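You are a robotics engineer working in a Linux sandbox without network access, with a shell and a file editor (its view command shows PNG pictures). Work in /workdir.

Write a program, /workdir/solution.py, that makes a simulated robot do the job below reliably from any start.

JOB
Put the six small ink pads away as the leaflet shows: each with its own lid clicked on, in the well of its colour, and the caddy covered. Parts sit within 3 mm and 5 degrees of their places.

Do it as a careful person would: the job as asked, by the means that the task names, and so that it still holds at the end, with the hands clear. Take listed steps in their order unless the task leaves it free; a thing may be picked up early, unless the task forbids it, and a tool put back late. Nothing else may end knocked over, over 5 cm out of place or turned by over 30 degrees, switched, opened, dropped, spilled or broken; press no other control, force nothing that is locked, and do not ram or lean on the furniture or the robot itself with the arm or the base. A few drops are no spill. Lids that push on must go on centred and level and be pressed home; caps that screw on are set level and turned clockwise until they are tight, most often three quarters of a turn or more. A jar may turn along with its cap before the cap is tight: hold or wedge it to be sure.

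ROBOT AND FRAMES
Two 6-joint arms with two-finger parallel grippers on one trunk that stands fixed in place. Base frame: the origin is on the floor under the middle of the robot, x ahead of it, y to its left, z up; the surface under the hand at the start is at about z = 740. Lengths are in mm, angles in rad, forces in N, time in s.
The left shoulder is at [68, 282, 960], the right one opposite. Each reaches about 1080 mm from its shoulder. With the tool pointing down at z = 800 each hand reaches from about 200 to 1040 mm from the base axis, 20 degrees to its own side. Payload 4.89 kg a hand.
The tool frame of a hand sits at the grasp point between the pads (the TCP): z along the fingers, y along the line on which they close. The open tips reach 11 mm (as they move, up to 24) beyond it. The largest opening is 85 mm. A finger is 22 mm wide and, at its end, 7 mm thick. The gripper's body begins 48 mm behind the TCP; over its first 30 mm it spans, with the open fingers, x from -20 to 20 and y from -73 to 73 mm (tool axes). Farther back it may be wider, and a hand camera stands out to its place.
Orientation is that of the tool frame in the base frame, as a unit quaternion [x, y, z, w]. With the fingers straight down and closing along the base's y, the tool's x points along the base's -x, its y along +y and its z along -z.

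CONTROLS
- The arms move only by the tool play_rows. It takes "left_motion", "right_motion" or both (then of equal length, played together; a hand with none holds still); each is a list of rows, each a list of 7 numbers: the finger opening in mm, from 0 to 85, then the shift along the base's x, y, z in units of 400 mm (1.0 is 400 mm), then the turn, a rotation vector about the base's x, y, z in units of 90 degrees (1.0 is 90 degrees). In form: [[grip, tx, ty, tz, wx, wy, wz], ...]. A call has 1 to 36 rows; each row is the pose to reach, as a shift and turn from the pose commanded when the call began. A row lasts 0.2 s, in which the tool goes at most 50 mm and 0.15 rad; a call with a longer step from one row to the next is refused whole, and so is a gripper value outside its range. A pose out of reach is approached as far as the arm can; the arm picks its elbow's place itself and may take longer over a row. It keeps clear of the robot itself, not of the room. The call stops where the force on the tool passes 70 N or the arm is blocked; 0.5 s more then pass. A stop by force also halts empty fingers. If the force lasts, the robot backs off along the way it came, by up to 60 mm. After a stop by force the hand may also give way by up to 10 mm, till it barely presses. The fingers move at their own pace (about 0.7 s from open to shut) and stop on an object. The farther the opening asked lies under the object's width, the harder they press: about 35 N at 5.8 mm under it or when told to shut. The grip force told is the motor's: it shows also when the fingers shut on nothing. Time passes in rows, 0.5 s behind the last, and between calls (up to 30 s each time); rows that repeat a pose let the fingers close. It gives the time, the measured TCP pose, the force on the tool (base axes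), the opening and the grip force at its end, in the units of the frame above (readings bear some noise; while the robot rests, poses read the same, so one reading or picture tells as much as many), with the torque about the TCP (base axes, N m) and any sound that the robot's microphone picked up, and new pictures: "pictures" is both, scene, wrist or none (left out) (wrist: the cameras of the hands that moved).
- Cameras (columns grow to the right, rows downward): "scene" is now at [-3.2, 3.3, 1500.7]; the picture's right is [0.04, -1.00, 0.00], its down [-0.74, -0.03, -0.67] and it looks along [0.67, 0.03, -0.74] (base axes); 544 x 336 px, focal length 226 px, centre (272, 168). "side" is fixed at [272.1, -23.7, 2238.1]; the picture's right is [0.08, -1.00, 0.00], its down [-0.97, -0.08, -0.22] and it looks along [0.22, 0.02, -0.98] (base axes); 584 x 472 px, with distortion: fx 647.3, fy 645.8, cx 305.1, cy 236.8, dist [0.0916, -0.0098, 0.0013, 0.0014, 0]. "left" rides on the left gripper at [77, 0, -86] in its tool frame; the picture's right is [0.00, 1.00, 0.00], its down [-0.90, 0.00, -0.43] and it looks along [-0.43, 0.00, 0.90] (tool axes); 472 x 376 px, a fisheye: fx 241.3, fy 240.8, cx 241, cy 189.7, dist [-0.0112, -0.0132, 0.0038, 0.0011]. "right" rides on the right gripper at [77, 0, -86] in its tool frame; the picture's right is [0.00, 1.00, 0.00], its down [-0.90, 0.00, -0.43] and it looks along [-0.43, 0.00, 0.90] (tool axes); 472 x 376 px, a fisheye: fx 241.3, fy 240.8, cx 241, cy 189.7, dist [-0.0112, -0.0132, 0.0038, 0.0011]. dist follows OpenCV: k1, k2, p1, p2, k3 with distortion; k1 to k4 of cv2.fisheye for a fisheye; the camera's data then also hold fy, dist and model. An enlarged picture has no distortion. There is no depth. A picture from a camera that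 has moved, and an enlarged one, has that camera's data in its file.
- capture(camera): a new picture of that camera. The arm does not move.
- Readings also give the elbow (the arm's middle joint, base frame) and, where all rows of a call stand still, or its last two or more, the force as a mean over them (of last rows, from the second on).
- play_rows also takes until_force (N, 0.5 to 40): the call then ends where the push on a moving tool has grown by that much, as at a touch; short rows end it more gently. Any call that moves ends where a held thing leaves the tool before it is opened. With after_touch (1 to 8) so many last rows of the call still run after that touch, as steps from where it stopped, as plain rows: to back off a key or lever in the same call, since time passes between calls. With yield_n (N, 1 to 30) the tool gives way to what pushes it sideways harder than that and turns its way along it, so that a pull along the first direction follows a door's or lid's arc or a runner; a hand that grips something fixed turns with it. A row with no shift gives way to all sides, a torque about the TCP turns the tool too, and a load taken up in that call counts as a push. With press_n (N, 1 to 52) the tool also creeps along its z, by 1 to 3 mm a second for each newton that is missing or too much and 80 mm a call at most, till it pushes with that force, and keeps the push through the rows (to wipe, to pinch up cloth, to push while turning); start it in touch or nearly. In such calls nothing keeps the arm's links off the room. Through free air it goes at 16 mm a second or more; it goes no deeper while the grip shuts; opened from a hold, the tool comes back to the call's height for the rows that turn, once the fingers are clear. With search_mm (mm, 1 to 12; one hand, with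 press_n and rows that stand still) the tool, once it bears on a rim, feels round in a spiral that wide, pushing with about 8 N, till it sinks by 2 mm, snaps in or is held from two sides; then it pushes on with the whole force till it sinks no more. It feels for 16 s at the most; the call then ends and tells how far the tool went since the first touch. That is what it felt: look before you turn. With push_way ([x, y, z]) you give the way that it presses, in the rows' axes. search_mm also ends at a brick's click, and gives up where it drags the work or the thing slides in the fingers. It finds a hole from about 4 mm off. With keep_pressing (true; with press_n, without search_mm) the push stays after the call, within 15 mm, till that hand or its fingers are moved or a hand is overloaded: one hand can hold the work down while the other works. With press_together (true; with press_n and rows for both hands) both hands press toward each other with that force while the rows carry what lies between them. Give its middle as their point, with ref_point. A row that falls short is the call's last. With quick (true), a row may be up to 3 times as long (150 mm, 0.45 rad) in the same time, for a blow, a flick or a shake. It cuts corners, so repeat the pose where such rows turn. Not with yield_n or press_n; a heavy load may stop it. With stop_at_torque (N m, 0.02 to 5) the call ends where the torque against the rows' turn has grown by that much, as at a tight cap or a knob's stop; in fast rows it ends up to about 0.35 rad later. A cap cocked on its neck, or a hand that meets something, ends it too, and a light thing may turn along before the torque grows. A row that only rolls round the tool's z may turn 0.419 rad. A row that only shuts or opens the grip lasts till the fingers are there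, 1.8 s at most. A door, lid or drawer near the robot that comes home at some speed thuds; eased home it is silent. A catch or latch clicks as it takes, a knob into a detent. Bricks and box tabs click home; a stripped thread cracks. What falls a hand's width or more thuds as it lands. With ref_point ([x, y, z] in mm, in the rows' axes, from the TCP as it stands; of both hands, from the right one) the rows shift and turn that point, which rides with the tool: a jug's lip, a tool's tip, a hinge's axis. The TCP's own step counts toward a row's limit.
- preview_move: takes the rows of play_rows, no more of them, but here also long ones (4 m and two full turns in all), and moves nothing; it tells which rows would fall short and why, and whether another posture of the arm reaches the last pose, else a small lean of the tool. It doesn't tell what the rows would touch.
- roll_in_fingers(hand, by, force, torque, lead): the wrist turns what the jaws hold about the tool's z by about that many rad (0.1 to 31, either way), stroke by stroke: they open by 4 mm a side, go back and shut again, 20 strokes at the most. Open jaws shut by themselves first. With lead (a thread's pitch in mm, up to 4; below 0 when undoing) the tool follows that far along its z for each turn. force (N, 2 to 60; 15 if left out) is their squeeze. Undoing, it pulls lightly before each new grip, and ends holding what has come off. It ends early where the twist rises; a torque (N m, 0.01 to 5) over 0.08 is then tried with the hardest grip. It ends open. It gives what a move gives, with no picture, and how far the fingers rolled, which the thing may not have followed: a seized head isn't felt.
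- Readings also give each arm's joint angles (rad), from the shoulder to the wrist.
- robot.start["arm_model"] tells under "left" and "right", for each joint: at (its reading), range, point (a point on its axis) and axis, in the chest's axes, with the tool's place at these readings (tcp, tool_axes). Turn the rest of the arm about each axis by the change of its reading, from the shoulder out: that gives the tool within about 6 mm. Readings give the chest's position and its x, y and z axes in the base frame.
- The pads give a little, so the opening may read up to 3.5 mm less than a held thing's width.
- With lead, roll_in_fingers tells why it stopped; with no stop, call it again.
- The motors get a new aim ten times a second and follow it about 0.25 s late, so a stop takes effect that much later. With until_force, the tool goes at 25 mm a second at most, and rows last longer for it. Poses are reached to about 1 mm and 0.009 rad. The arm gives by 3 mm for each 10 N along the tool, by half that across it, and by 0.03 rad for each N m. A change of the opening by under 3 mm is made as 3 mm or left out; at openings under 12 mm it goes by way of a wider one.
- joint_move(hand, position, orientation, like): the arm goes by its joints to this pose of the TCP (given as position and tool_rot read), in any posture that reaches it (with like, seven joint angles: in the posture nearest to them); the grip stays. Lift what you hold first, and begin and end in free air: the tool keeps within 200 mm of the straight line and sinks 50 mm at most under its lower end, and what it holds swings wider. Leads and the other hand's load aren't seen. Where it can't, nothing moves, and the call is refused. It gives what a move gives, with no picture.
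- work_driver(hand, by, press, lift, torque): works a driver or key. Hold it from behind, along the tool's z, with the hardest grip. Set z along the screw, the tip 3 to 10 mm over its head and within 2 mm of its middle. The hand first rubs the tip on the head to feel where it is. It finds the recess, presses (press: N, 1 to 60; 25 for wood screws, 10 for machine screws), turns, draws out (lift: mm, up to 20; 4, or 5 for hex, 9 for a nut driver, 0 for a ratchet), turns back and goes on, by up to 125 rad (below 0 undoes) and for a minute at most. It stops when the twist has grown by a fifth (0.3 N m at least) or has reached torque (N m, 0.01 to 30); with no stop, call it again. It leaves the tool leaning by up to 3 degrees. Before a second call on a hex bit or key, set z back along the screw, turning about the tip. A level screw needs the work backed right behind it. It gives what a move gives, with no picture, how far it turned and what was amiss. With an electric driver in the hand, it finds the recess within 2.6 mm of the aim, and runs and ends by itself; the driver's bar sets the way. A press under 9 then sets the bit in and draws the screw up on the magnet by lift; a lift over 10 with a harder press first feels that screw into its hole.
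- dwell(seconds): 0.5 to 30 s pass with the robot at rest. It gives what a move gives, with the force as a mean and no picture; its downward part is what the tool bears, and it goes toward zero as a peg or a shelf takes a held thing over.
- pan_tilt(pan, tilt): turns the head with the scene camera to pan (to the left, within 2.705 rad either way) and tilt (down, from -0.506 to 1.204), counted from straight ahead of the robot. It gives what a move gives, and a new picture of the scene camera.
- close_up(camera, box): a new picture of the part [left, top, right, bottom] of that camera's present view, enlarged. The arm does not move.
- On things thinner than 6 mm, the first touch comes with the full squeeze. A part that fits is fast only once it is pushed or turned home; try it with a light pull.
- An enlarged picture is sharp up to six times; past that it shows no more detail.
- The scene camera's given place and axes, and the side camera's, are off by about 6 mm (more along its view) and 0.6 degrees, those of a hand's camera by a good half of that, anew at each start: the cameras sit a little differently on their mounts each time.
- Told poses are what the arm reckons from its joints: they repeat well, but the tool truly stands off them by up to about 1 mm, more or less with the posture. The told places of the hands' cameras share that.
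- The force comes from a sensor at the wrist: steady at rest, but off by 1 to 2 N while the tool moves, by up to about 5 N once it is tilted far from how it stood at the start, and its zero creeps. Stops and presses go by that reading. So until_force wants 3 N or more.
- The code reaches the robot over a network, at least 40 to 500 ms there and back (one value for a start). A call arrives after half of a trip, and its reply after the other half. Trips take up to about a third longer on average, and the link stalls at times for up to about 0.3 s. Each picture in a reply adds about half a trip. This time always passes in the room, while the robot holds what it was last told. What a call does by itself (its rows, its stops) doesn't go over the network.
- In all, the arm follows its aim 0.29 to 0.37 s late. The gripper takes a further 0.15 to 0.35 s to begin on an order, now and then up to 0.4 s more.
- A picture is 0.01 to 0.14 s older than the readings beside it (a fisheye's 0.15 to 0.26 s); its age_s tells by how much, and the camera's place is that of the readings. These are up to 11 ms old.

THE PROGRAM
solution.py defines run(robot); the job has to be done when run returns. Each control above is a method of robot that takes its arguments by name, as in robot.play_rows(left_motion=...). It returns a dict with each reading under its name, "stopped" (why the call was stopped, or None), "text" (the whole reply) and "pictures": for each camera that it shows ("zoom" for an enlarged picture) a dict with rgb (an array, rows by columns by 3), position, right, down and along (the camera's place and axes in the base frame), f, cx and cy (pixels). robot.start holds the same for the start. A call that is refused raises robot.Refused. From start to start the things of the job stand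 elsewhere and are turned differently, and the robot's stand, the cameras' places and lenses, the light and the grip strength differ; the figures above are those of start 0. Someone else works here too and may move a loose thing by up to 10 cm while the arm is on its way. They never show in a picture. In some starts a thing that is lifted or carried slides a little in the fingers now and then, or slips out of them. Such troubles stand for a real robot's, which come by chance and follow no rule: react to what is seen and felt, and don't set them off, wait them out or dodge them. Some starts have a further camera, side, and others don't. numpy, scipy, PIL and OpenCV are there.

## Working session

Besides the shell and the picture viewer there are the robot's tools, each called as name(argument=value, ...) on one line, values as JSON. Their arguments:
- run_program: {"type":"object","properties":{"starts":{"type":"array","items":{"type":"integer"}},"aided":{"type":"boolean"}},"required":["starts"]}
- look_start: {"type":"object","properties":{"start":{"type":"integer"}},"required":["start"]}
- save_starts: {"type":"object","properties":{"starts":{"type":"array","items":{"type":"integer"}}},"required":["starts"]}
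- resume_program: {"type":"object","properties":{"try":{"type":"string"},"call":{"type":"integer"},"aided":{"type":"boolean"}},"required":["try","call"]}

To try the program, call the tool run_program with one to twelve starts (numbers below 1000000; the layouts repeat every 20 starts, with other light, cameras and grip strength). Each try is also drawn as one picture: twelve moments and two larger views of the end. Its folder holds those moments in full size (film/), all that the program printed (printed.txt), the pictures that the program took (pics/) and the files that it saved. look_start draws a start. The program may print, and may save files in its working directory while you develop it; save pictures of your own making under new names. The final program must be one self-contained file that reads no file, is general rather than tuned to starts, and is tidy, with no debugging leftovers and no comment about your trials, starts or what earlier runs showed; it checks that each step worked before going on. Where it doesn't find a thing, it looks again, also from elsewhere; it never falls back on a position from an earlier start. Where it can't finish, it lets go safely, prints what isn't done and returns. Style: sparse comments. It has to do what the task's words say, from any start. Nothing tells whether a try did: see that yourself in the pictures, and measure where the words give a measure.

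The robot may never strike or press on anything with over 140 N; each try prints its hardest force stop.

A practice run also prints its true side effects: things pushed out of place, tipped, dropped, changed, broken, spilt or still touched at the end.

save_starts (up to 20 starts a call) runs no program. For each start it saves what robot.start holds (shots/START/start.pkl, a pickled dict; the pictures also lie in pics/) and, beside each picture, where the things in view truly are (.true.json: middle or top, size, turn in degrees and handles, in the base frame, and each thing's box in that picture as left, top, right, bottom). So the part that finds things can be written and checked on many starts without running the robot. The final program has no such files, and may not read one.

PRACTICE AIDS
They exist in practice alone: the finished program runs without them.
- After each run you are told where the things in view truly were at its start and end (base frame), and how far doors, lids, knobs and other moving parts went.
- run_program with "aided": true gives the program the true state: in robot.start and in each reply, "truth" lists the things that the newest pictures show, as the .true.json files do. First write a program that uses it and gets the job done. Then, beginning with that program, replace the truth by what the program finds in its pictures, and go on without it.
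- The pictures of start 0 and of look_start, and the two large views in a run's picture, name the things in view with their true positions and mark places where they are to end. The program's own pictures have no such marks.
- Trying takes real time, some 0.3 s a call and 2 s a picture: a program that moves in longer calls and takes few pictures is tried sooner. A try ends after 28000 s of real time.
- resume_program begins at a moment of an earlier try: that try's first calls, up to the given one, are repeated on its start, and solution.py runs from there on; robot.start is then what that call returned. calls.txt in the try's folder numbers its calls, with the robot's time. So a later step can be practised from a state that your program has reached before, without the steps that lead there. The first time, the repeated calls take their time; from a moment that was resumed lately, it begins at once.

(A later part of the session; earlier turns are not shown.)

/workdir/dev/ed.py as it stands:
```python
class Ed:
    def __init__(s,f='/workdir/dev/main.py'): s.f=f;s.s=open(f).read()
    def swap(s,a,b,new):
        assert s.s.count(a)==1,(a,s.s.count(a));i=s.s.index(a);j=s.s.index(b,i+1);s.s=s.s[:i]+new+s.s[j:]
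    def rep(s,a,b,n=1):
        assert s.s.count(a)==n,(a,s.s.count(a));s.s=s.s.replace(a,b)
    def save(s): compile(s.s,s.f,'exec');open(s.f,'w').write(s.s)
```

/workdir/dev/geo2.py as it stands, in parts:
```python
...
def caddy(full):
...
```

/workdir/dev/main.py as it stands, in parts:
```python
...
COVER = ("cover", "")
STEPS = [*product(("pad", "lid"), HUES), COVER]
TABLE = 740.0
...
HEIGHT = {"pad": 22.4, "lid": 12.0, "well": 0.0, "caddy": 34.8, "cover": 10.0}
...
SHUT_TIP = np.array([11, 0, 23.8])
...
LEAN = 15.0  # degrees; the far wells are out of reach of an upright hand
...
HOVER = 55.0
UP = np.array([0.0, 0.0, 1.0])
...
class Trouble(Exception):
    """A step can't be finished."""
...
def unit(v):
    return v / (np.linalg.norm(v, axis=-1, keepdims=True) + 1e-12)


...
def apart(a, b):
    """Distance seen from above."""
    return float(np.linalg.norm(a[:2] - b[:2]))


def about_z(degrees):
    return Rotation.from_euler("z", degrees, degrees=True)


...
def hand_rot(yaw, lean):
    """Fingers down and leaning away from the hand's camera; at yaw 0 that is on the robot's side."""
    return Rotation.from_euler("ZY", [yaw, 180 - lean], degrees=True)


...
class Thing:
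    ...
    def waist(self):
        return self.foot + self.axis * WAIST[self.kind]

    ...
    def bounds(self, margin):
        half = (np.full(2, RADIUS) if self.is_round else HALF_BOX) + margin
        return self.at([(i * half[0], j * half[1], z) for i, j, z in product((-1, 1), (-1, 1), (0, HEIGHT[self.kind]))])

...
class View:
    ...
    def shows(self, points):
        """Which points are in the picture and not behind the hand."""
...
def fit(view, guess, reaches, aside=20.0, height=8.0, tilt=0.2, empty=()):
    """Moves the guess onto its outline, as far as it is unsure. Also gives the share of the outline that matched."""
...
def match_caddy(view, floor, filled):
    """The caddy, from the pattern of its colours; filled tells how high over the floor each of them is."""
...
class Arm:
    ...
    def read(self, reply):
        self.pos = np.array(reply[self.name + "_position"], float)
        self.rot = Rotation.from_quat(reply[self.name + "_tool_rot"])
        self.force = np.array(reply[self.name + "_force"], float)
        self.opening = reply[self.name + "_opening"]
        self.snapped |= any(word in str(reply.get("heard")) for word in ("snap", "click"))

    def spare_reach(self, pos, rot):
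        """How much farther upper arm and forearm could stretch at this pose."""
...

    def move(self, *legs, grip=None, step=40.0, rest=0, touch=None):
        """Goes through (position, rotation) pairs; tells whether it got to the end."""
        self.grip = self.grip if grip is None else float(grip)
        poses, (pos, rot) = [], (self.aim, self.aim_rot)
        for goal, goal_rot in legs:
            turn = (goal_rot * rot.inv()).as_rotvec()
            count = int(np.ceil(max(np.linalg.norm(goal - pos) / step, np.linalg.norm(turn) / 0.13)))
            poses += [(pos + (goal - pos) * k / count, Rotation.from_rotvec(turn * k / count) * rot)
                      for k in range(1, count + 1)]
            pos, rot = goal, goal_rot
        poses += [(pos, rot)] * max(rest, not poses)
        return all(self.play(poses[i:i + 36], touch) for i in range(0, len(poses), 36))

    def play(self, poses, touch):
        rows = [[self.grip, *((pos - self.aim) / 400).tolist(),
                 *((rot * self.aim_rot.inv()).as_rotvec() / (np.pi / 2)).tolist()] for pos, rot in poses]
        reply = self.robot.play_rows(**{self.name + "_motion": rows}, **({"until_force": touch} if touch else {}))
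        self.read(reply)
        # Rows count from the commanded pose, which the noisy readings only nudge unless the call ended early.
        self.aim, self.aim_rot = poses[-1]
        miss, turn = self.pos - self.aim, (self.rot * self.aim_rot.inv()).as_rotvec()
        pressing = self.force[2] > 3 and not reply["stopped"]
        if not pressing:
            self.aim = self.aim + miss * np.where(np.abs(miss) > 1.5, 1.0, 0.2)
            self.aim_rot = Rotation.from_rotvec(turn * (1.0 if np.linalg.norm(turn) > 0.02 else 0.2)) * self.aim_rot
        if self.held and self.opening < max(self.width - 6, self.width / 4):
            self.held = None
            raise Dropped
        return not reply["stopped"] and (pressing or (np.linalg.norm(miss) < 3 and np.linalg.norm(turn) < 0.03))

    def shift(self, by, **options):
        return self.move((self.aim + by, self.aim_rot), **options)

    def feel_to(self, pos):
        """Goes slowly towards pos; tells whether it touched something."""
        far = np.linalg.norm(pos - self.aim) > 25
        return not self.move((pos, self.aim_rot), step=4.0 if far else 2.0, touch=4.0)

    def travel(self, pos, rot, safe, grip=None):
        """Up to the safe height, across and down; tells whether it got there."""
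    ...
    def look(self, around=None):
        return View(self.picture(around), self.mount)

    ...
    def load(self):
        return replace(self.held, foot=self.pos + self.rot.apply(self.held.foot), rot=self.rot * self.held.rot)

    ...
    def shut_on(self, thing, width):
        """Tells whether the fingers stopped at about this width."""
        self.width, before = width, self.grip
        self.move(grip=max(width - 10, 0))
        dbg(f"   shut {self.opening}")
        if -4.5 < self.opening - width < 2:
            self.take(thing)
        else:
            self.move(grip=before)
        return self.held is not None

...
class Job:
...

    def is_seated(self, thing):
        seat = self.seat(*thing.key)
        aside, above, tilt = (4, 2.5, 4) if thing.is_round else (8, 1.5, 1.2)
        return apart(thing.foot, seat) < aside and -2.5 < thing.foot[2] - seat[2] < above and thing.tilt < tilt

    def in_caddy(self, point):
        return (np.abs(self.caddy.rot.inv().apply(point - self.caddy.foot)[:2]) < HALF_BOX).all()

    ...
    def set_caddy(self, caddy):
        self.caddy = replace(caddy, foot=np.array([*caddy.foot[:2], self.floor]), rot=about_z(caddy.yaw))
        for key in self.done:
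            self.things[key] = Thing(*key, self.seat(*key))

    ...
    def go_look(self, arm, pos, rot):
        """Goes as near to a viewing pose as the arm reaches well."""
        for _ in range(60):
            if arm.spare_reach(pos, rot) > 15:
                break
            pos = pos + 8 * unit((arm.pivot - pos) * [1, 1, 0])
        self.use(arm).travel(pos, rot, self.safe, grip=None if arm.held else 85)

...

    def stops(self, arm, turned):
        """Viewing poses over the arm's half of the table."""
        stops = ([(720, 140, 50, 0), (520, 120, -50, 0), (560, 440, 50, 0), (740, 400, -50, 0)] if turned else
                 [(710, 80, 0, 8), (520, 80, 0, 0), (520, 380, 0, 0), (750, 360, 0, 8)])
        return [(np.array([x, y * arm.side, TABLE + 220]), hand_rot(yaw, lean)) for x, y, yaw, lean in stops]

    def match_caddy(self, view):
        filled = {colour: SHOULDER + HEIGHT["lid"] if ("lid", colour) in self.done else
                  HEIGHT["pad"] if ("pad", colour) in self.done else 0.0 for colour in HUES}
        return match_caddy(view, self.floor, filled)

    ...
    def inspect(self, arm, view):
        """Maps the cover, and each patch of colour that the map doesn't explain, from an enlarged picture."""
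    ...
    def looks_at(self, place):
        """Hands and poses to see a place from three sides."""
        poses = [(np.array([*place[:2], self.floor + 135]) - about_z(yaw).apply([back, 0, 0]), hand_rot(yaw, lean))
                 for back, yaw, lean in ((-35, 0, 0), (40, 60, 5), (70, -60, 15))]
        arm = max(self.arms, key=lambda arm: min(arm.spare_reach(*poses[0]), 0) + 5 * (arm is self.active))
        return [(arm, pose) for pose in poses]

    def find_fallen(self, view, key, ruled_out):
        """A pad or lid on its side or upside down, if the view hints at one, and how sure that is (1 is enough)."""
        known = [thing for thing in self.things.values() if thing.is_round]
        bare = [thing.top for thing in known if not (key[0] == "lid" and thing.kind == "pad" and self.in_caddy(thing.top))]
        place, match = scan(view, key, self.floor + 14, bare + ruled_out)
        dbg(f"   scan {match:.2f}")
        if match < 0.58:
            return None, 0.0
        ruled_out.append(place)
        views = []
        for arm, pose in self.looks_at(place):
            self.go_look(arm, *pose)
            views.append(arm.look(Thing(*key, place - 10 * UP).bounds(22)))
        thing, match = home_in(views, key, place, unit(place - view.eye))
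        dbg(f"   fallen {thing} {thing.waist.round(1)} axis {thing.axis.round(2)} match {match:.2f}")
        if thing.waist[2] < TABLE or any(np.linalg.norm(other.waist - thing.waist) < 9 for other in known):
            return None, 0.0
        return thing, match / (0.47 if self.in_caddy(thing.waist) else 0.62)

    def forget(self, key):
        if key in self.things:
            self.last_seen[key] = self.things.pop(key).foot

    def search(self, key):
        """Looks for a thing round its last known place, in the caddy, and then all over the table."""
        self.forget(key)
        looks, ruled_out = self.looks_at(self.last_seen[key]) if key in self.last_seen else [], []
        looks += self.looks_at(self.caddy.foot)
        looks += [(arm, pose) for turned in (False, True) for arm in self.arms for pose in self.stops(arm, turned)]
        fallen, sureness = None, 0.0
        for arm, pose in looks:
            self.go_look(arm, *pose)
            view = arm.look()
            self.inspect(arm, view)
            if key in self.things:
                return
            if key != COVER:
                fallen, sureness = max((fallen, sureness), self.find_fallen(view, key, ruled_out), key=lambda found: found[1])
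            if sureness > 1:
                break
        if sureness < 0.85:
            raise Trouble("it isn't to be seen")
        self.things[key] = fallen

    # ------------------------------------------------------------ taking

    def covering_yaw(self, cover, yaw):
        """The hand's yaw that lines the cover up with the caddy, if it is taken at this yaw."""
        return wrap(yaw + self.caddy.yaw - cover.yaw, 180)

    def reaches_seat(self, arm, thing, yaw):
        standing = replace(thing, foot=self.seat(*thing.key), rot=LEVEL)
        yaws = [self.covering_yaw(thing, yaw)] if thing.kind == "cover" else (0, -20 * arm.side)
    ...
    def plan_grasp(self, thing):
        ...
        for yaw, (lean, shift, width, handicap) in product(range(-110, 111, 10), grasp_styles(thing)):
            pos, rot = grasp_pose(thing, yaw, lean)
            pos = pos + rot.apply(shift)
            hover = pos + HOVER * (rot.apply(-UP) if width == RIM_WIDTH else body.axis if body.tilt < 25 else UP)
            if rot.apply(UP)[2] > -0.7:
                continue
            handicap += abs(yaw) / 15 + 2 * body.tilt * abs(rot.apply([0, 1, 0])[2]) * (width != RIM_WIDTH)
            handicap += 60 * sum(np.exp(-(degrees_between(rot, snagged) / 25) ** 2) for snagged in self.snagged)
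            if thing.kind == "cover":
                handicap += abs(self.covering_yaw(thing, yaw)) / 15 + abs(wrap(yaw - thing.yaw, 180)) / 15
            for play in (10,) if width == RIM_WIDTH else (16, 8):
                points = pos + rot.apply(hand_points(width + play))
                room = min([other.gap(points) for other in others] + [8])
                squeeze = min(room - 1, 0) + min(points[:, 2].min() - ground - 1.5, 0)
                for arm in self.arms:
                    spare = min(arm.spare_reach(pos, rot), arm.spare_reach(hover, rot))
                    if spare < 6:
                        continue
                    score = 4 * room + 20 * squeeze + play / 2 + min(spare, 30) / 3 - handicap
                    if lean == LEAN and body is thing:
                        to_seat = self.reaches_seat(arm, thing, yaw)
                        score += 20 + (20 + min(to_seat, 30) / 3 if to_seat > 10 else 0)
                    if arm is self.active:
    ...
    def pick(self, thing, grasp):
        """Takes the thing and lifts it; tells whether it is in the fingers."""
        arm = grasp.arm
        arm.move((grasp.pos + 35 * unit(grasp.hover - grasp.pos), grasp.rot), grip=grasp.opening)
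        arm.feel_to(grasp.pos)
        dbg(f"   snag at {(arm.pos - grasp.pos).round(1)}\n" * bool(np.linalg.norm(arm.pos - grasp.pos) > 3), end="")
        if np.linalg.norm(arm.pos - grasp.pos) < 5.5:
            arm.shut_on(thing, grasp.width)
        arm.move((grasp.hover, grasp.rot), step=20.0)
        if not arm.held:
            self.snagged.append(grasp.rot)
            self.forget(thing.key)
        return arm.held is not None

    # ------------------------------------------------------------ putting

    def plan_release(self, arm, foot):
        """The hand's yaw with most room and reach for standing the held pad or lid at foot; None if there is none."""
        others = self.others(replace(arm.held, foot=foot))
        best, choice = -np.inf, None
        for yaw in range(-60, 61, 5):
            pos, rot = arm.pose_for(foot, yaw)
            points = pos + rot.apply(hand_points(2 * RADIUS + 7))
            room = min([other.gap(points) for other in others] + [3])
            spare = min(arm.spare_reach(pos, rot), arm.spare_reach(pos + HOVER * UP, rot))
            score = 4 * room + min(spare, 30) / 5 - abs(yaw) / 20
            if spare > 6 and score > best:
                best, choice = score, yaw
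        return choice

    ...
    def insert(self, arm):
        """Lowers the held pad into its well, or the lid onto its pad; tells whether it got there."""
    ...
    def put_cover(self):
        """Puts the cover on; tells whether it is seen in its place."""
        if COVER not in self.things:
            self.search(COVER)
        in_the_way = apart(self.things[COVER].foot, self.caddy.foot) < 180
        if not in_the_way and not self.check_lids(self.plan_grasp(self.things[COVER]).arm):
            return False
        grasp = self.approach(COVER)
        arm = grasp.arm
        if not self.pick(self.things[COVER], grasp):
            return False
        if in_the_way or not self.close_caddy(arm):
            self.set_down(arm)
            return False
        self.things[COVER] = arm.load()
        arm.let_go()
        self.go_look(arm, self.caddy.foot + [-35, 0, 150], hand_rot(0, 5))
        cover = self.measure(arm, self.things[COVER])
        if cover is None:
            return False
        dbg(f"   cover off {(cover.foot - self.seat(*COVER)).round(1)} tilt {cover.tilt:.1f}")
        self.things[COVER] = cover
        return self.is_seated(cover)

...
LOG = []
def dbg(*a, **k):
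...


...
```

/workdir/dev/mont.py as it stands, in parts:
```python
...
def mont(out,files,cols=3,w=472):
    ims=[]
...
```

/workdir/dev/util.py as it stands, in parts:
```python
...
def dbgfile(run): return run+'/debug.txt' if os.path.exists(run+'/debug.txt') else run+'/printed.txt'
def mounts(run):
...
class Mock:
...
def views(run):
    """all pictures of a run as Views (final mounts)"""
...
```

View /tmp/a.png

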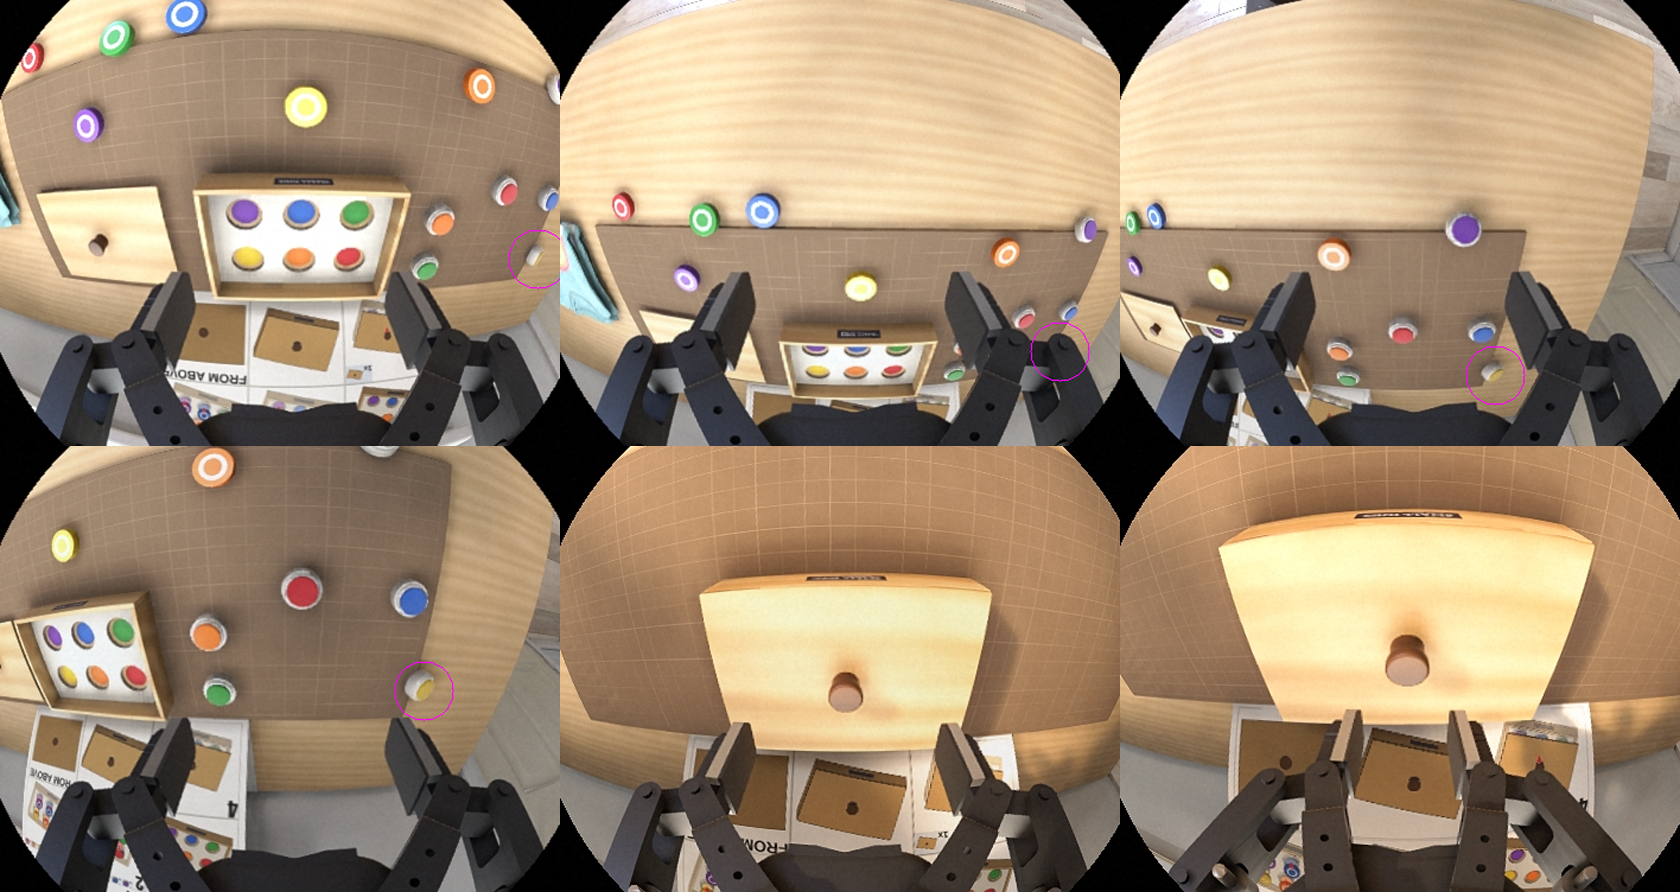

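```bash
cd /workdir && python3 - <<'E'
import sys; sys.path.insert(0,'dev')
from ed import Ed
e=Ed()
e.swap("    def is_seated(self, thing):","    def in_caddy(",'''    def is_seated(self, thing):
        seat = self.seat(*thing.key)
        if thing.kind == "cover":
            return apart(thing.foot, seat) < 8 and abs(thing.bounds(0)[:, 2].max() - HEIGHT["cover"] - seat[2]) < 3.5
        return apart(thing.foot, seat) < 4 and abs(thing.foot[2] - seat[2]) < 2.5 and thing.tilt < 4

''')
e.swap("    def stops(self, arm, turned):","    def match_caddy(self, view):",'''    def stops(self, arm, closer):
        """Viewing poses over the arm's half of the table: a few, or more and closer ones from other sides."""
        stops = [(710, 80, 220, 0, 8), (520, 80, 220, 0, 0), (520, 380, 220, 0, 0), (750, 420, 220, 0, 8)]
        if closer:
            stops = [(x, y, 170, yaw, 0) for x, yaw in ((860, -70), (680, 50), (480, -50)) for y in (60, 290, 520)]
        return [(np.array([x, y * arm.side, TABLE + up]), hand_rot(yaw * arm.side, lean)) for x, y, up, yaw, lean in stops]

''')
e.swap("    def find_fallen(self, view, key, ruled_out):","        known = [thing for thing in self.things.values() if thing.is_round]",'''    def find_fallen(self, view, key, ruled_out):
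        """A pad or lid on its side or upside down, if the view hints at one, and how well it shows."""
''')
e.rep('''        if thing.waist[2] < TABLE or any(np.linalg.norm(other.waist - thing.waist) < 9 for other in known):
            return None, 0.0
        return thing, match / (0.47 if self.in_caddy(thing.waist) else 0.62)
''','''        if (thing.waist[2] < TABLE or match < (0.42 if self.in_caddy(thing.waist) else 0.55)
                or any(np.linalg.norm(other.waist - thing.waist) < 9 for other in known)):
            return None, 0.0
        return thing, match
''')
e.swap("    def search(self, key):","    # ------------------------------------------------------------ taking",'''    def search(self, key):
        """Looks for a thing round its last known place, in the caddy, and then all over the table."""
        self.forget(key)
        looks, ruled_out = self.looks_at(self.last_seen[key]) if key in self.last_seen else [], []
        looks += self.looks_at(self.caddy.foot)
        looks += [(arm, pose) for closer in (False, True) for arm in self.arms for pose in self.stops(arm, closer)]
        fallen, match = None, 0.0
        for arm, pose in looks:
            self.go_look(arm, *pose)
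            view = arm.look()
            self.inspect(arm, view)
            if key in self.things:
                return
            if key != COVER:
                fallen, match = max((fallen, match), self.find_fallen(view, key, ruled_out), key=lambda found: found[1])
            if fallen and match > (0.53 if self.in_caddy(fallen.waist) and key in self.last_seen else 0.62):
                break
        if fallen is None:
            raise Trouble("it isn't to be seen")
        self.things[key] = fallen

''')
e.rep('''        if thing.kind == "cover":
            view = arm.look()
            seen, share = fit(view, thing, (10, 5, 2, 1))
''','''        if thing.kind == "cover":
            on_caddy = thing.foot[2] > self.floor + 5
            if on_caddy:  # from anywhere else its edges blend with the walls
                self.go_look(arm, thing.top + [-10, 45 * arm.side, 115], hand_rot(65 * arm.side, 0))
            view = arm.look(thing.bounds(15) if on_caddy else None)
            seen, share = fit(view, thing, (10, 5, 2, 1))
''')
e.rep('''        self.go_look(arm, self.caddy.foot + [-35, 0, 150], hand_rot(0, 5))
        cover = self.measure''','''        cover = self.measure''')
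e.rep('''            self.snagged.append(grasp.rot)
            self.forget(thing.key)
        return arm.held is not None
''','''            self.snagged.append(grasp.rot)
            if len(self.snagged) > 1 and thing.is_round and self.in_caddy(thing.waist):
                self.draw_inwards(arm, thing)
            self.forget(thing.key)
        return arm.held is not None

    def draw_inwards(self, arm, thing):
        """With a fingertip on its top, draws a thing away from the caddy's walls."""
        rot, way = hand_rot(0, LEAN), unit((self.caddy.foot - thing.waist) * [1, 1, 0])
        pos = thing.waist + 4 * way - rot.apply(SHUT_TIP)
        arm.travel(pos + 40 * UP, rot, self.safe, grip=0)
        arm.move(rest=4)
        if arm.feel_to(pos):
            dbg(f"   nudge at {(arm.pos - pos)[2]:.1f} {arm.force}", end="")
            arm.shift(20 * way, step=2.0, press_n=4, push_way=[0, 0, -1])
            dbg(f" -> {(arm.pos - pos)[2]:.1f} {arm.force}")
        arm.shift(HOVER * UP)
        self.snagged = []
''')
e.rep("    def move(self, *legs, grip=None, step=40.0, rest=0, touch=None):","    def move(self, *legs, grip=None, step=40.0, rest=0, **options):")
e.rep("self.play(poses[i:i + 36], touch)","self.play(poses[i:i + 36], options)")
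e.rep("    def play(self, poses, touch):","    def play(self, poses, options):")
e.rep('''**({"until_force": touch} if touch else {}))''','''**options)''')
e.rep("step=4.0 if far else 2.0, touch=4.0)","step=4.0 if far else 2.0, until_force=4.0)")
e.rep("self.opening < max(self.width - 6, self.width / 4)","self.opening < max(self.width - 6, 0.7)")
e.rep("        if -4.5 < self.opening - width < 2:","        if max(width - 4.8, 1) < self.opening < width + 2:")
e.save()
E
grep -n "touch=" dev/main.py; python3 - <<'E'
import sys; sys.path.insert(0,'/workdir/dev')
from util import *
r=Mock(0)
for nm in ('left','right'):
    a=Arm(r,nm)
    for x,y in ((870,0),(820,100),(820,-100),(870,50),(900,-50)):
        print(nm,x,y,round(a.spare_reach(np.array([x-10,y+45*a.side,793+115.]),hand_rot(65*a.side,0))),end='; ')
    print()
    print([round(a.spare_reach(np.array([x,y*a.side,910.]),hand_rot(yaw*a.side,0))) for x,yaw in ((860,-70),(680,50),(480,-50)) for y in (60,290,520)])
E
tail -5 runs/025_start52/calls.txt | cut -c1-200; wc -l runs/025_start{41,43,52}/calls.txt; grep -n "opening" runs/025_start44/calls.txt | head -2 | cut -c1-200
```

```text
left 870 0 21; left 820 100 104; left 820 -100 16; left 870 50 40; left 900 -50 -28; 
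[26, 92, 96, 183, 263, 269, 340, 445, 452]
right 870 0 21; right 820 100 17; right 820 -100 104; right 870 50 -1; right 900 -50 13; 
[26, 92, 96, 183, 263, 269, 340, 445, 452]
347 511.1 s play_rows
348 513.4 s play_rows
349 514.8 s play_rows
350 519.3 s play_rows
351 520.7 s play_rows
  403 runs/025_start41/calls.txt
  280 runs/025_start43/calls.txt
  351 runs/025_start52/calls.txt
 1034 total
```

```bash
cd /workdir && cat > dev/mkresume.py <<'E'
"""mkresume.py RUN N_DONE [N_STEPS]: solution.py = main.py + harness that skips calibration and starts at step N_DONE"""
import sys,re,pickle
sys.path.insert(0,'/workdir/dev')
from util import *
run,nd=sys.argv[1],int(sys.argv[2]); ns=int(sys.argv[3]) if len(sys.argv)>3 else 13
m=mounts(run); t=open(dbgfile(run)).read()
cs=re.findall(r'mount \[.*?\] caddy \[ *(\S+) +(\S+) +(\S+) *\] (\S+)',t)
c=[float(v) for v in cs[-1]]; floor=np.mean([float(x[2]) for x in cs[-2:]])
st=pickle.load(open('/workdir/shots/0/start.pkl','rb'))
am={k:{'point':[list(map(float,st['arm_model'][k]['point'][0]))]} for k in ('left','right')}
open('/workdir/solution.py','w').write(open('/workdir/dev/main.py').read()+f'''

_run = run_
def run_(robot):
    pics = {{}}
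    for cam in ("left", "right"):
        reply = robot.capture(camera=cam)
        pics[cam] = reply["pictures"][cam]
        LOG.append(dict(arm=cam, pos=np.zeros(3), quat=[0, 0, 0, 1], opening=85))
    robot.__dict__["n"] = 1
    robot.start.update(robot.dwell(seconds=0.5))
    robot.start.update({{"pictures": pics, "arm_model": {am}, "chest position": [0, 0, 960]}})
    _run(robot)
def get_ready(self):
    self.floor = {floor}
    for arm, mount in zip(self.arms, {[m['left'].tolist(),m['right'].tolist()]}):
        arm.mount = np.array(mount)
        dbg(f"final {{arm.name}} mount {{np.round(arm.mount * [1, 1, 1, 1e3, 1e3, 1e3], 2).tolist()}}")
        arm.grip = arm.opening
    self.done = set(STEPS[:{nd}])
    self.clicked = {{c for k, c in self.done if k == "lid"}}
    self.set_caddy(Thing("caddy", "", np.array({c[:3]}), about_z({c[3]})))
    self.front = self.caddy.foot[:2] - [160, 0]
    self.active = min(self.arms, key=lambda arm: apart(arm.pos, self.caddy.foot))
    self.last_seen[STEPS[{nd}]] = self.active.pos
Job.get_ready = get_ready
_next = Job.next_step
def next_step(self, tries):
    key = _next(self, tries)
    return key if key in STEPS[:{nd+ns}] else None
Job.next_step = next_step
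''')
E
python3 dev/mkresume.py runs/025_start52 5 1; grep -n "" runs/025_start52/calls.txt | sed -n '345,351p'; grep -n "" runs/025_start43/calls.txt | sed -n '274,280p';  grep -n "" runs/025_start41/calls.txt | sed -n '395,403p'
```

```text
345:345 509.4 s play_rows
346:346 509.6 s close_up
347:347 511.1 s play_rows
348:348 513.4 s play_rows
349:349 514.8 s play_rows
350:350 519.3 s play_rows
351:351 520.7 s play_rows
274:274 529.5 s close_up
275:275 542.0 s play_rows
276:276 543.3 s play_rows
277:277 546.0 s play_rows
278:278 547.6 s play_rows
279:279 551.8 s play_rows
280:280 553.5 s play_rows
395:395 705.8 s close_up
396:396 710.3 s play_rows
397:397 711.4 s play_rows
398:398 714.1 s play_rows
399:399 720.0 s play_rows
400:400 721.5 s play_rows
401:401 723.0 s play_rows
402:402 724.4 s play_rows
403:403 728.7 s play_rows
```

resume_program(try="025_start52", call=349, aided=true)

```text
start 52: the program ran to its end; ended at 639 s after 86 calls; force stops 0; side effects: none; picture: runs/027_start52/film.png
truly, at the start (base frame, mm): ink caddy middle [870.0, 50.0, 768.0], turned -90.0 degrees; small ink pad middle [857.0, 363.0, 759.0], turned 26.0 degrees; small ink pad middle [801.0, 233.0, 759.0], turned 179.0 degrees; small ink pad middle [764.0, 315.0, 759.0], turned -119.0 degrees; small ink pad middle [912.0, 205.0, 759.0], turned -4.0 degrees; small ink pad middle [937.0, 391.0, 759.0], turned -163.0 degrees; small ink pad middle [587.0, 334.0, 751.0], turned 57.0 degrees; caddy cover middle [880.0, -225.0, 764.0], turned -90.0 degrees; small ink lid middle [750.0, -126.0, 754.0], turned 34.0 degrees; small ink lid middle [678.0, 102.0, 754.0], turned -173.0 degrees; small ink lid middle [649.0, -84.0, 754.0], turned 2.0 degrees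; small ink lid middle [747.0, -9.0, 754.0], turned 178.0 degrees; small ink lid middle [630.0, -204.0, 751.0], turned 48.0 degrees; small ink lid middle [635.0, 185.0, 753.0], turned -44.0 degrees; brown project board middle [810.0, 50.0, 744.0], turned -90.0 degrees; folded teal t-shirt middle [745.0, -532.0, 771.0], turned -89.0 degrees
truly, at the end (base frame, mm): ink caddy middle [871.0, 52.0, 768.0], turned -90.0 degrees; small ink pad middle [904.0, 116.0, 765.0], turned 23.0 degrees; small ink pad middle [904.0, 51.0, 765.0], turned 179.0 degrees; small ink pad middle [904.0, -12.0, 765.0], turned -38.0 degrees; small ink pad middle [837.0, 115.0, 765.0], turned -100.0 degrees; small ink pad middle [838.0, 51.0, 765.0], turned -163.0 degrees; small ink pad middle [838.0, -13.0, 765.0], turned 52.0 degrees; caddy cover middle [880.0, -225.0, 764.0], turned -90.0 degrees; small ink lid middle [750.0, -126.0, 754.0], turned 34.0 degrees; small ink lid middle [675.0, 104.0, 754.0], turned -172.0 degrees; small ink lid middle [649.0, -84.0, 754.0], turned 2.0 degrees; small ink lid middle [747.0, -9.0, 754.0], turned 178.0 degrees; small ink lid middle [630.0, -204.0, 751.0], turned 48.0 degrees; small ink lid middle [634.0, 185.0, 752.0], turned -43.0 degrees; folded teal t-shirt middle [745.0, -532.0, 771.0], turned -89.0 degrees; folded teal t-shirt middle [748.0, -528.0, 750.0], turned -91.0 degrees
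Not done: purple lid, blue lid, green lid, yellow lid, orange lid, red lid, cover
```

```bash
cd /workdir && cut -c1-140 runs/027_start52/debug.txt | tail -30; python3 dev/mkresume.py runs/025_start43 6 1
```

```text
red pad
   [8]   [9]   sighted red pad [919.9 125.3 761.1] tilt 0 from 233
   [10]   cover likeness 0.31
   [11]   saw red pad at [920.2 125.3 760.5] tilt 0.3 hue 358
   snag at [-0.4  0.4 17.1]
   nudge at 15.6 [ 0.2 -0.5  0.9] -> 12.6 [-0.8  0.3  0.8]
red pad
   [12]   [13]   sighted red pad [919.4 125.  761.1] tilt 0 from 233
   [14]   cover likeness 0.35
   [15]   saw red pad at [919.6 125.  760.2] tilt 0.5 hue 358
   snag at [ 0.1  0.2 15.2]
red pad
   [16]   [17]   sighted red pad [919.5 124.9 761.1] tilt 0 from 233
   [18]   [19]   cover likeness 0.23
   [20]   saw red pad at [919.3 125.2 760.9] tilt 0.5 hue 359
   snag at [-0.2 -0.  16.3]
   nudge at 14.9 [-0.1 -0.7  0.8] -> 11.9 [0.2 0.2 2.8]
red pad
   [21]   [22]   sighted red pad [918.3 124.6 761.4] tilt 0 from 228
   [23]   [24]   [25]   cover likeness 0.31
   [26]   saw red pad at [918.6 125.  760.2] tilt 0.5 hue 358
   shut 40.0
   set down red pad at [710.6  69.3 747.3] quarters 0 yaw 0 touch -0.4
red pad
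   [27]   saw red pad at [711.1  68.7 747.2] tilt 0.6 hue 359
   shut 40.0
   [28]   in hand [ 0.19  0.64 -0.38] tilt 0.3 -> [-0.07  0.46 -0.22]
   target off [0.24 2.06 0.15]
   touch [ 0.28 -0.27  0.44] for [0. 0.] yaw 40 left True
   [29]   saw red pad at [904.  115.4 753.3] tilt 0.1 hue 358
```

resume_program(try="025_start43", call=278, aided=true)

```text
start 43: the program ran to its end; ended at 969 s after 203 calls; force stops 0; side effects: none; picture: runs/028_start43/film.png
truly, at the start (base frame, mm): ink caddy middle [822.0, 0.0, 768.0], turned -90.0 degrees; small ink pad middle [835.0, 422.0, 759.0], turned -174.0 degrees; small ink pad middle [727.0, 173.0, 759.0], turned -54.0 degrees; small ink pad middle [930.0, 312.0, 759.0], turned 72.0 degrees; small ink pad middle [806.0, 174.0, 759.0], turned 125.0 degrees; small ink pad middle [783.0, 247.0, 759.0], turned 10.0 degrees; small ink pad middle [599.0, 325.0, 759.0], turned 64.0 degrees; caddy cover middle [832.0, -275.0, 764.0], turned -90.0 degrees; small ink lid middle [589.0, -332.0, 753.0], turned 85.0 degrees; small ink lid middle [621.0, 158.0, 754.0], turned -168.0 degrees; small ink lid middle [581.0, -149.0, 751.0], turned 6.0 degrees; small ink lid middle [554.0, -83.0, 746.0], turned 85.0 degrees; small ink lid middle [671.0, -253.0, 754.0], turned -135.0 degrees; small ink lid middle [531.0, 128.0, 746.0], turned -137.0 degrees; brown project board middle [761.0, -1.0, 744.0], turned -90.0 degrees; folded teal t-shirt middle [695.0, -582.0, 771.0], turned -89.0 degrees
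truly, at the end (base frame, mm): ink caddy middle [821.0, 0.0, 768.0], turned -89.0 degrees; small ink pad middle [853.0, 65.0, 765.0], turned -133.0 degrees; small ink pad middle [854.0, 0.0, 765.0], turned -53.0 degrees; small ink pad middle [855.0, -63.0, 765.0], turned 32.0 degrees; small ink pad middle [786.0, 63.0, 765.0], turned 166.0 degrees; small ink pad middle [789.0, -1.0, 765.0], turned -48.0 degrees; small ink pad middle [789.0, -64.0, 765.0], turned 23.0 degrees; caddy cover middle [833.0, -275.0, 764.0], turned -90.0 degrees; small ink lid middle [589.0, -332.0, 753.0], turned 85.0 degrees; small ink lid middle [621.0, 158.0, 754.0], turned -168.0 degrees; small ink lid middle [581.0, -149.0, 751.0], turned 6.0 degrees; small ink lid middle [554.0, -83.0, 746.0], turned 85.0 degrees; small ink lid middle [671.0, -253.0, 754.0], turned -135.0 degrees; small ink lid middle [789.0, -64.0, 775.0], turned -47.0 degrees; folded teal t-shirt middle [695.0, -582.0, 771.0], turned -89.0 degrees; folded teal t-shirt middle [698.0, -578.0, 750.0], turned -91.0 degrees
Not done: blue lid, green lid, yellow lid, orange lid, red lid, cover
```

```bash
cd /workdir && grep -v "cover likeness\|sighted" runs/028_start43/debug.txt | cut -c1-130 | sed -E 's/ +\[[0-9]+\]//g' | tail -62
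```

```text
map yellow pad [854. -63. 754.] 0
purple lid
   scan 0.69
   fallen purple lid [768.1  88.6 781.6] axis [ 0.48 -0.84  0.23] match 0.52
   scan 0.43
   scan 0.53
   scan 0.62
   fallen purple lid [768.4  88.8 781.7] axis [-0.47  0.84 -0.26] match 0.51
   scan 0.36
   scan 0.32
   scan 0.33
   scan 0.00
   scan 0.00
   scan 0.00
   scan 0.38
   scan 0.00
   scan 0.00
   scan 0.10
   scan 0.38
   scan 0.00
   scan 0.00
   scan 0.35
   scan 0.50
   scan 0.00
   scan 0.00
   scan 0.00
   scan 0.12
   scan 0.35
   scan 0.08
   scan 0.08
   scan 0.34
   scan 0.35
   scan 0.15
   scan 0.11
   scan 0.08
   scan 0.09
   snag at [ 0.7 -0.8  7.3]
purple lid
   scan 0.66
   fallen purple lid [768.   89.  781.5] axis [ 0.46 -0.85  0.25] match 0.54
   snag at [-0.1 -0.5  5.3]
   shut 39.7
   set down purple lid at [663.6   6.1 767.9] quarters 1 yaw 70 touch -0.0
   shut 30.4
purple lid
   scan 0.80
   fallen purple lid [664.8  27.2 753.6] axis [-0.    0.02 -1.  ] match 0.86
   shut 39.7
   set down purple lid at [630.9  40.3 759.8] quarters 2 yaw 0 touch -0.2
   shut 39.7
   set down purple lid at [637.9  40.4 770.7] quarters 1 yaw 0 touch 2.8
   shut 39.7
   early touch 10.4 [-7.  -2.8  6.8]
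   set down purple lid at [631.   40.  758.3] quarters 0 yaw 0 touch 10.4
purple lid
   saw purple lid at [628.7  43.  747.5] tilt 0.4 hue 274
   shut 39.7
   in hand [ 0.26  0.29 -0.07] tilt 0.3 -> [ 0.33  0.2  -0.08]
   target off [ 0.35  0.22 -0.45]
   touch [-0.07 -0.19  1.57] for [0. 0.] yaw 0 left True
   pressed [-3.9  1.9 18.8] sank -1.5 snapped True
   saw purple lid at [788.8 -63.3 768.3] tilt 0.3 hue 273
```

```bash
cd /workdir && python3 dev/mkresume.py runs/025_start41 2 1; cat dev/evplan.py
```

```text
import sys,time; sys.path.insert(0,'/workdir/dev')
from util import *
import main
main.dbg=lambda *a,**k:None
def scene(n,caddy,done):
    j=Job(Mock(n));j.floor=754.;j.done=set(done);j.set_caddy(Thing('caddy','',np.array([*caddy,754.]),LEVEL));return j
def dense(opening):
    P=[(x*w,s*(opening/2+o),TIP-b) for b in np.arange(0,44,2.) for w in [np.interp(b,[0,25,42],[11,11,14])] for o in (0,np.interp(b,[0,9,25,42],[7,13,13,16])) for x in np.linspace(-1,1,7) for s in (-1,1)]
    return np.vstack([P,hand_points(opening)])
pads=[('pad',c) for c in HUES];L=lambda *c:[('lid',k) for k in c]
cases=[(scene(9,(770,0),pads[1:]+L('blue','green','yellow','orange')),Thing('lid','red',np.array([782,73.5,768]),tilt_to(unit(np.array([-.45,.08,.89]))))),
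 (scene(7,(720.2,50.5),pads+L('purple','blue','green')),Thing('lid','yellow',np.array([724.9,18.3,761]))),
 (scene(9,(770,0),pads[1:]+L('blue','green','yellow')),Thing('lid','orange',np.array([720.4,-48.3,761.])))]
if __name__=='__main__':
  for j,t in cases:
    for k in range(4):
        t0=time.time();g=j.plan_grasp(t);t0=time.time()-t0
        r=[min((o.gap(g.pos+g.rot.apply(f(g.opening))),str(o)) for o in j.others(t)) for f in (hand_points,dense)]
        print(t,g.arm.name,g.rot.as_euler('ZYX',degrees=True).round(),g.opening,g.pos,[(round(float(a),1),b) for a,b in r],f'{t0:.1f}s')
        if hasattr(j,'snagged'): j.snagged.append(g.rot)
        else: break
```

resume_program(try="025_start41", call=401, aided=true)

```text
start 41: the program ran to its end; ended at 1120 s after 294 calls; force stops 0; side effects: none; picture: runs/029_start41/film.png
truly, at the start (base frame, mm): ink caddy middle [870.0, 0.0, 768.0], turned -90.0 degrees; small ink pad middle [772.0, 246.0, 759.0], turned -18.0 degrees; small ink pad middle [896.0, 210.0, 759.0], turned 43.0 degrees; small ink pad middle [970.0, 329.0, 759.0], turned -115.0 degrees; small ink pad middle [833.0, 200.0, 759.0], turned -96.0 degrees; small ink pad middle [820.0, 366.0, 759.0], turned 100.0 degrees; small ink pad middle [608.0, 123.0, 751.0], turned 166.0 degrees; caddy cover middle [880.0, -275.0, 764.0], turned -90.0 degrees; small ink lid middle [572.0, -7.0, 746.0], turned 18.0 degrees; small ink lid middle [705.0, 389.0, 754.0], turned 71.0 degrees; small ink lid middle [646.0, -225.0, 754.0], turned -102.0 degrees; small ink lid middle [629.0, -331.0, 751.0], turned 133.0 degrees; small ink lid middle [755.0, -308.0, 754.0], turned 136.0 degrees; small ink lid middle [695.0,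 -155.0, 754.0], turned 95.0 degrees; brown project board middle [810.0, 0.0, 744.0], turned -90.0 degrees
truly, at the end (base frame, mm): ink caddy middle [877.0, 3.0, 768.0], turned -90.0 degrees; small ink pad middle [772.0, 246.0, 759.0], turned -18.0 degrees; small ink pad middle [896.0, 210.0, 759.0], turned 43.0 degrees; small ink pad middle [970.0, 329.0, 759.0], turned -115.0 degrees; small ink pad middle [831.0, -82.0, 782.0], turned -96.0 degrees; small ink pad middle [845.0, 3.0, 765.0], turned 100.0 degrees; small ink pad middle [845.0, -60.0, 765.0], turned 18.0 degrees; caddy cover middle [880.0, -275.0, 764.0], turned -90.0 degrees; small ink lid middle [572.0, -7.0, 746.0], turned 18.0 degrees; small ink lid middle [705.0, 389.0, 754.0], turned 71.0 degrees; small ink lid middle [646.0, -225.0, 754.0], turned -102.0 degrees; small ink lid middle [629.0, -331.0, 751.0], turned 133.0 degrees; small ink lid middle [755.0, -308.0, 754.0], turned 136.0 degrees; small ink lid middle [695.0, -155.0, 754.0], turned 95.0 degrees; folded teal t-shirt middle [745.0, -582.0, 771.0], turned -89.0 degrees; folded teal t-shirt middle [748.0, -578.0, 750.0], turned -91.0 degrees
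green pad: it can't be measured
green pad: it can't be measured
Not done: green pad, yellow pad, orange pad, red pad, purple lid, blue lid, green lid, yellow lid, orange lid, red lid, cover
```

```bash
cd /workdir && grep -v "cover likeness\|scan" runs/029_start41/debug.txt | cut -c1-130 | grep -v "sighted [^g]" | tail -50; cat > /tmp/v6.py <<'E'
import sys,time; sys.path.insert(0,'/workdir/dev')
from util import *
V=views('runs/029_start41')
ns=[int(x) for x in re.findall(r'\[(\d+)\]   (?:no green|saw green|sighted green)',open('runs/029_start41/debug.txt').read())][-8:]
print(ns)
mont('/tmp/a.png',[V[n].rgb[:,:,::-1].copy() for n in ns],4,400)
E
python3 /tmp/v6.py
```

```text
green pad
   [45]   sighted green pad [842.2  64.1 737. ] tilt 3 from 264
   [46]   sighted green pad [822.  -97.1 770.8] tilt 36 from 220
   [47]   [48]   [49]   saw green pad at [833.2 -96.3 776.3] tilt 53.7 hue 114
   snag at [ 0.7  1.1 14.1]
   nudge at 14.9 [ 1.5 -0.1  1.8] -> 19.6 [1.2 0.  4.2]
green pad
   [52]   [53]   sighted green pad [828.5 -96.6 770.2] tilt 31 from 222
   [54]   [55]   [56]   no green pad
   [60]   sighted green pad [829.6 -96.4 770.5] tilt 31 from 223
   [62]   [63]   [64]   no green pad
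   [68]   sighted green pad [829.5 -96.7 770.2] tilt 31 from 223
   [71]   [72]   [73]   no green pad
   [77]   sighted green pad [829.2 -96.5 770.3] tilt 31 from 223
   [78]   [79]   [80]   [81]   no green pad
   [82]   [83]   [84]   sighted green pad [829.5 -96.4 770.5] tilt 31 from 223
   [85]   [86]   [87]   no green pad
   [88]   [89]   [90]   sighted green pad [829.3 -96.5 770.8] tilt 31 from 223
   [91]   [92]   [93]   [94]   [95]   no green pad
   [96]   [97]   [98]   sighted green pad [829.5 -96.6 769.8] tilt 31 from 223
   [99]   [100]   [101]   [102]   no green pad
   [105]   sighted green pad [829.4 -96.4 770.1] tilt 31 from 223
   [106]   [107]   [108]   [109]   no green pad
   [112]   sighted green pad [829.3 -96.6 770.8] tilt 31 from 223
   [113]   [114]   [115]   [116]   no green pad
   [117]   [118]   [119]   sighted green pad [829.1 -96.4 770.5] tilt 31 from 223
   [120]   [121]   [122]   [123]   [124]   [125]   no green pad
   [128]   sighted green pad [829.4 -96.6 770. ] tilt 31 from 223
   [130]green pad
   [131]   no green pad
   [135]   sighted green pad [829.3 -96.5 770.3] tilt 31 from 223
   [136]   [137]   no green pad
   [141]   sighted green pad [829.3 -96.3 770.5] tilt 31 from 223
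   [142]   [143]   no green pad
   [147]   sighted green pad [829.4 -96.5 770.8] tilt 31 from 223
   [148]   [149]   [150]   no green pad
   [154]   sighted green pad [829.4 -96.5 770.5] tilt 31 from 224
   [156]   [157]   [158]   [159]   no green pad
   [163]   sighted green pad [829.5 -96.4 770.3] tilt 31 from 223
   [164]   [165]   [166]   [167]   no green pad
   [171]   sighted green pad [829.2 -96.7 770.8] tilt 31 from 223
   [172]   [173]   [174]   no green pad
   [178]   sighted green pad [829.5 -96.5 770.1] tilt 31 from 223
   [179]   [180]   [181]   [182]   [183]   no green pad
   [186]   [187]   sighted green pad [829.3 -96.3 770.5] tilt 31 from 223
   [188]   [189]   [190]   no green pad
   [193]   [194]   sighted green pad [829.  -96.6 771. ] tilt 31 from 223
   [195]   [196]   [197]   [198]   no green pad
   [201]   sighted green pad [829.6 -96.4 770. ] tilt 31 from 223
   [202]   [203]
[174, 178, 183, 187, 190, 194, 198, 201]
```

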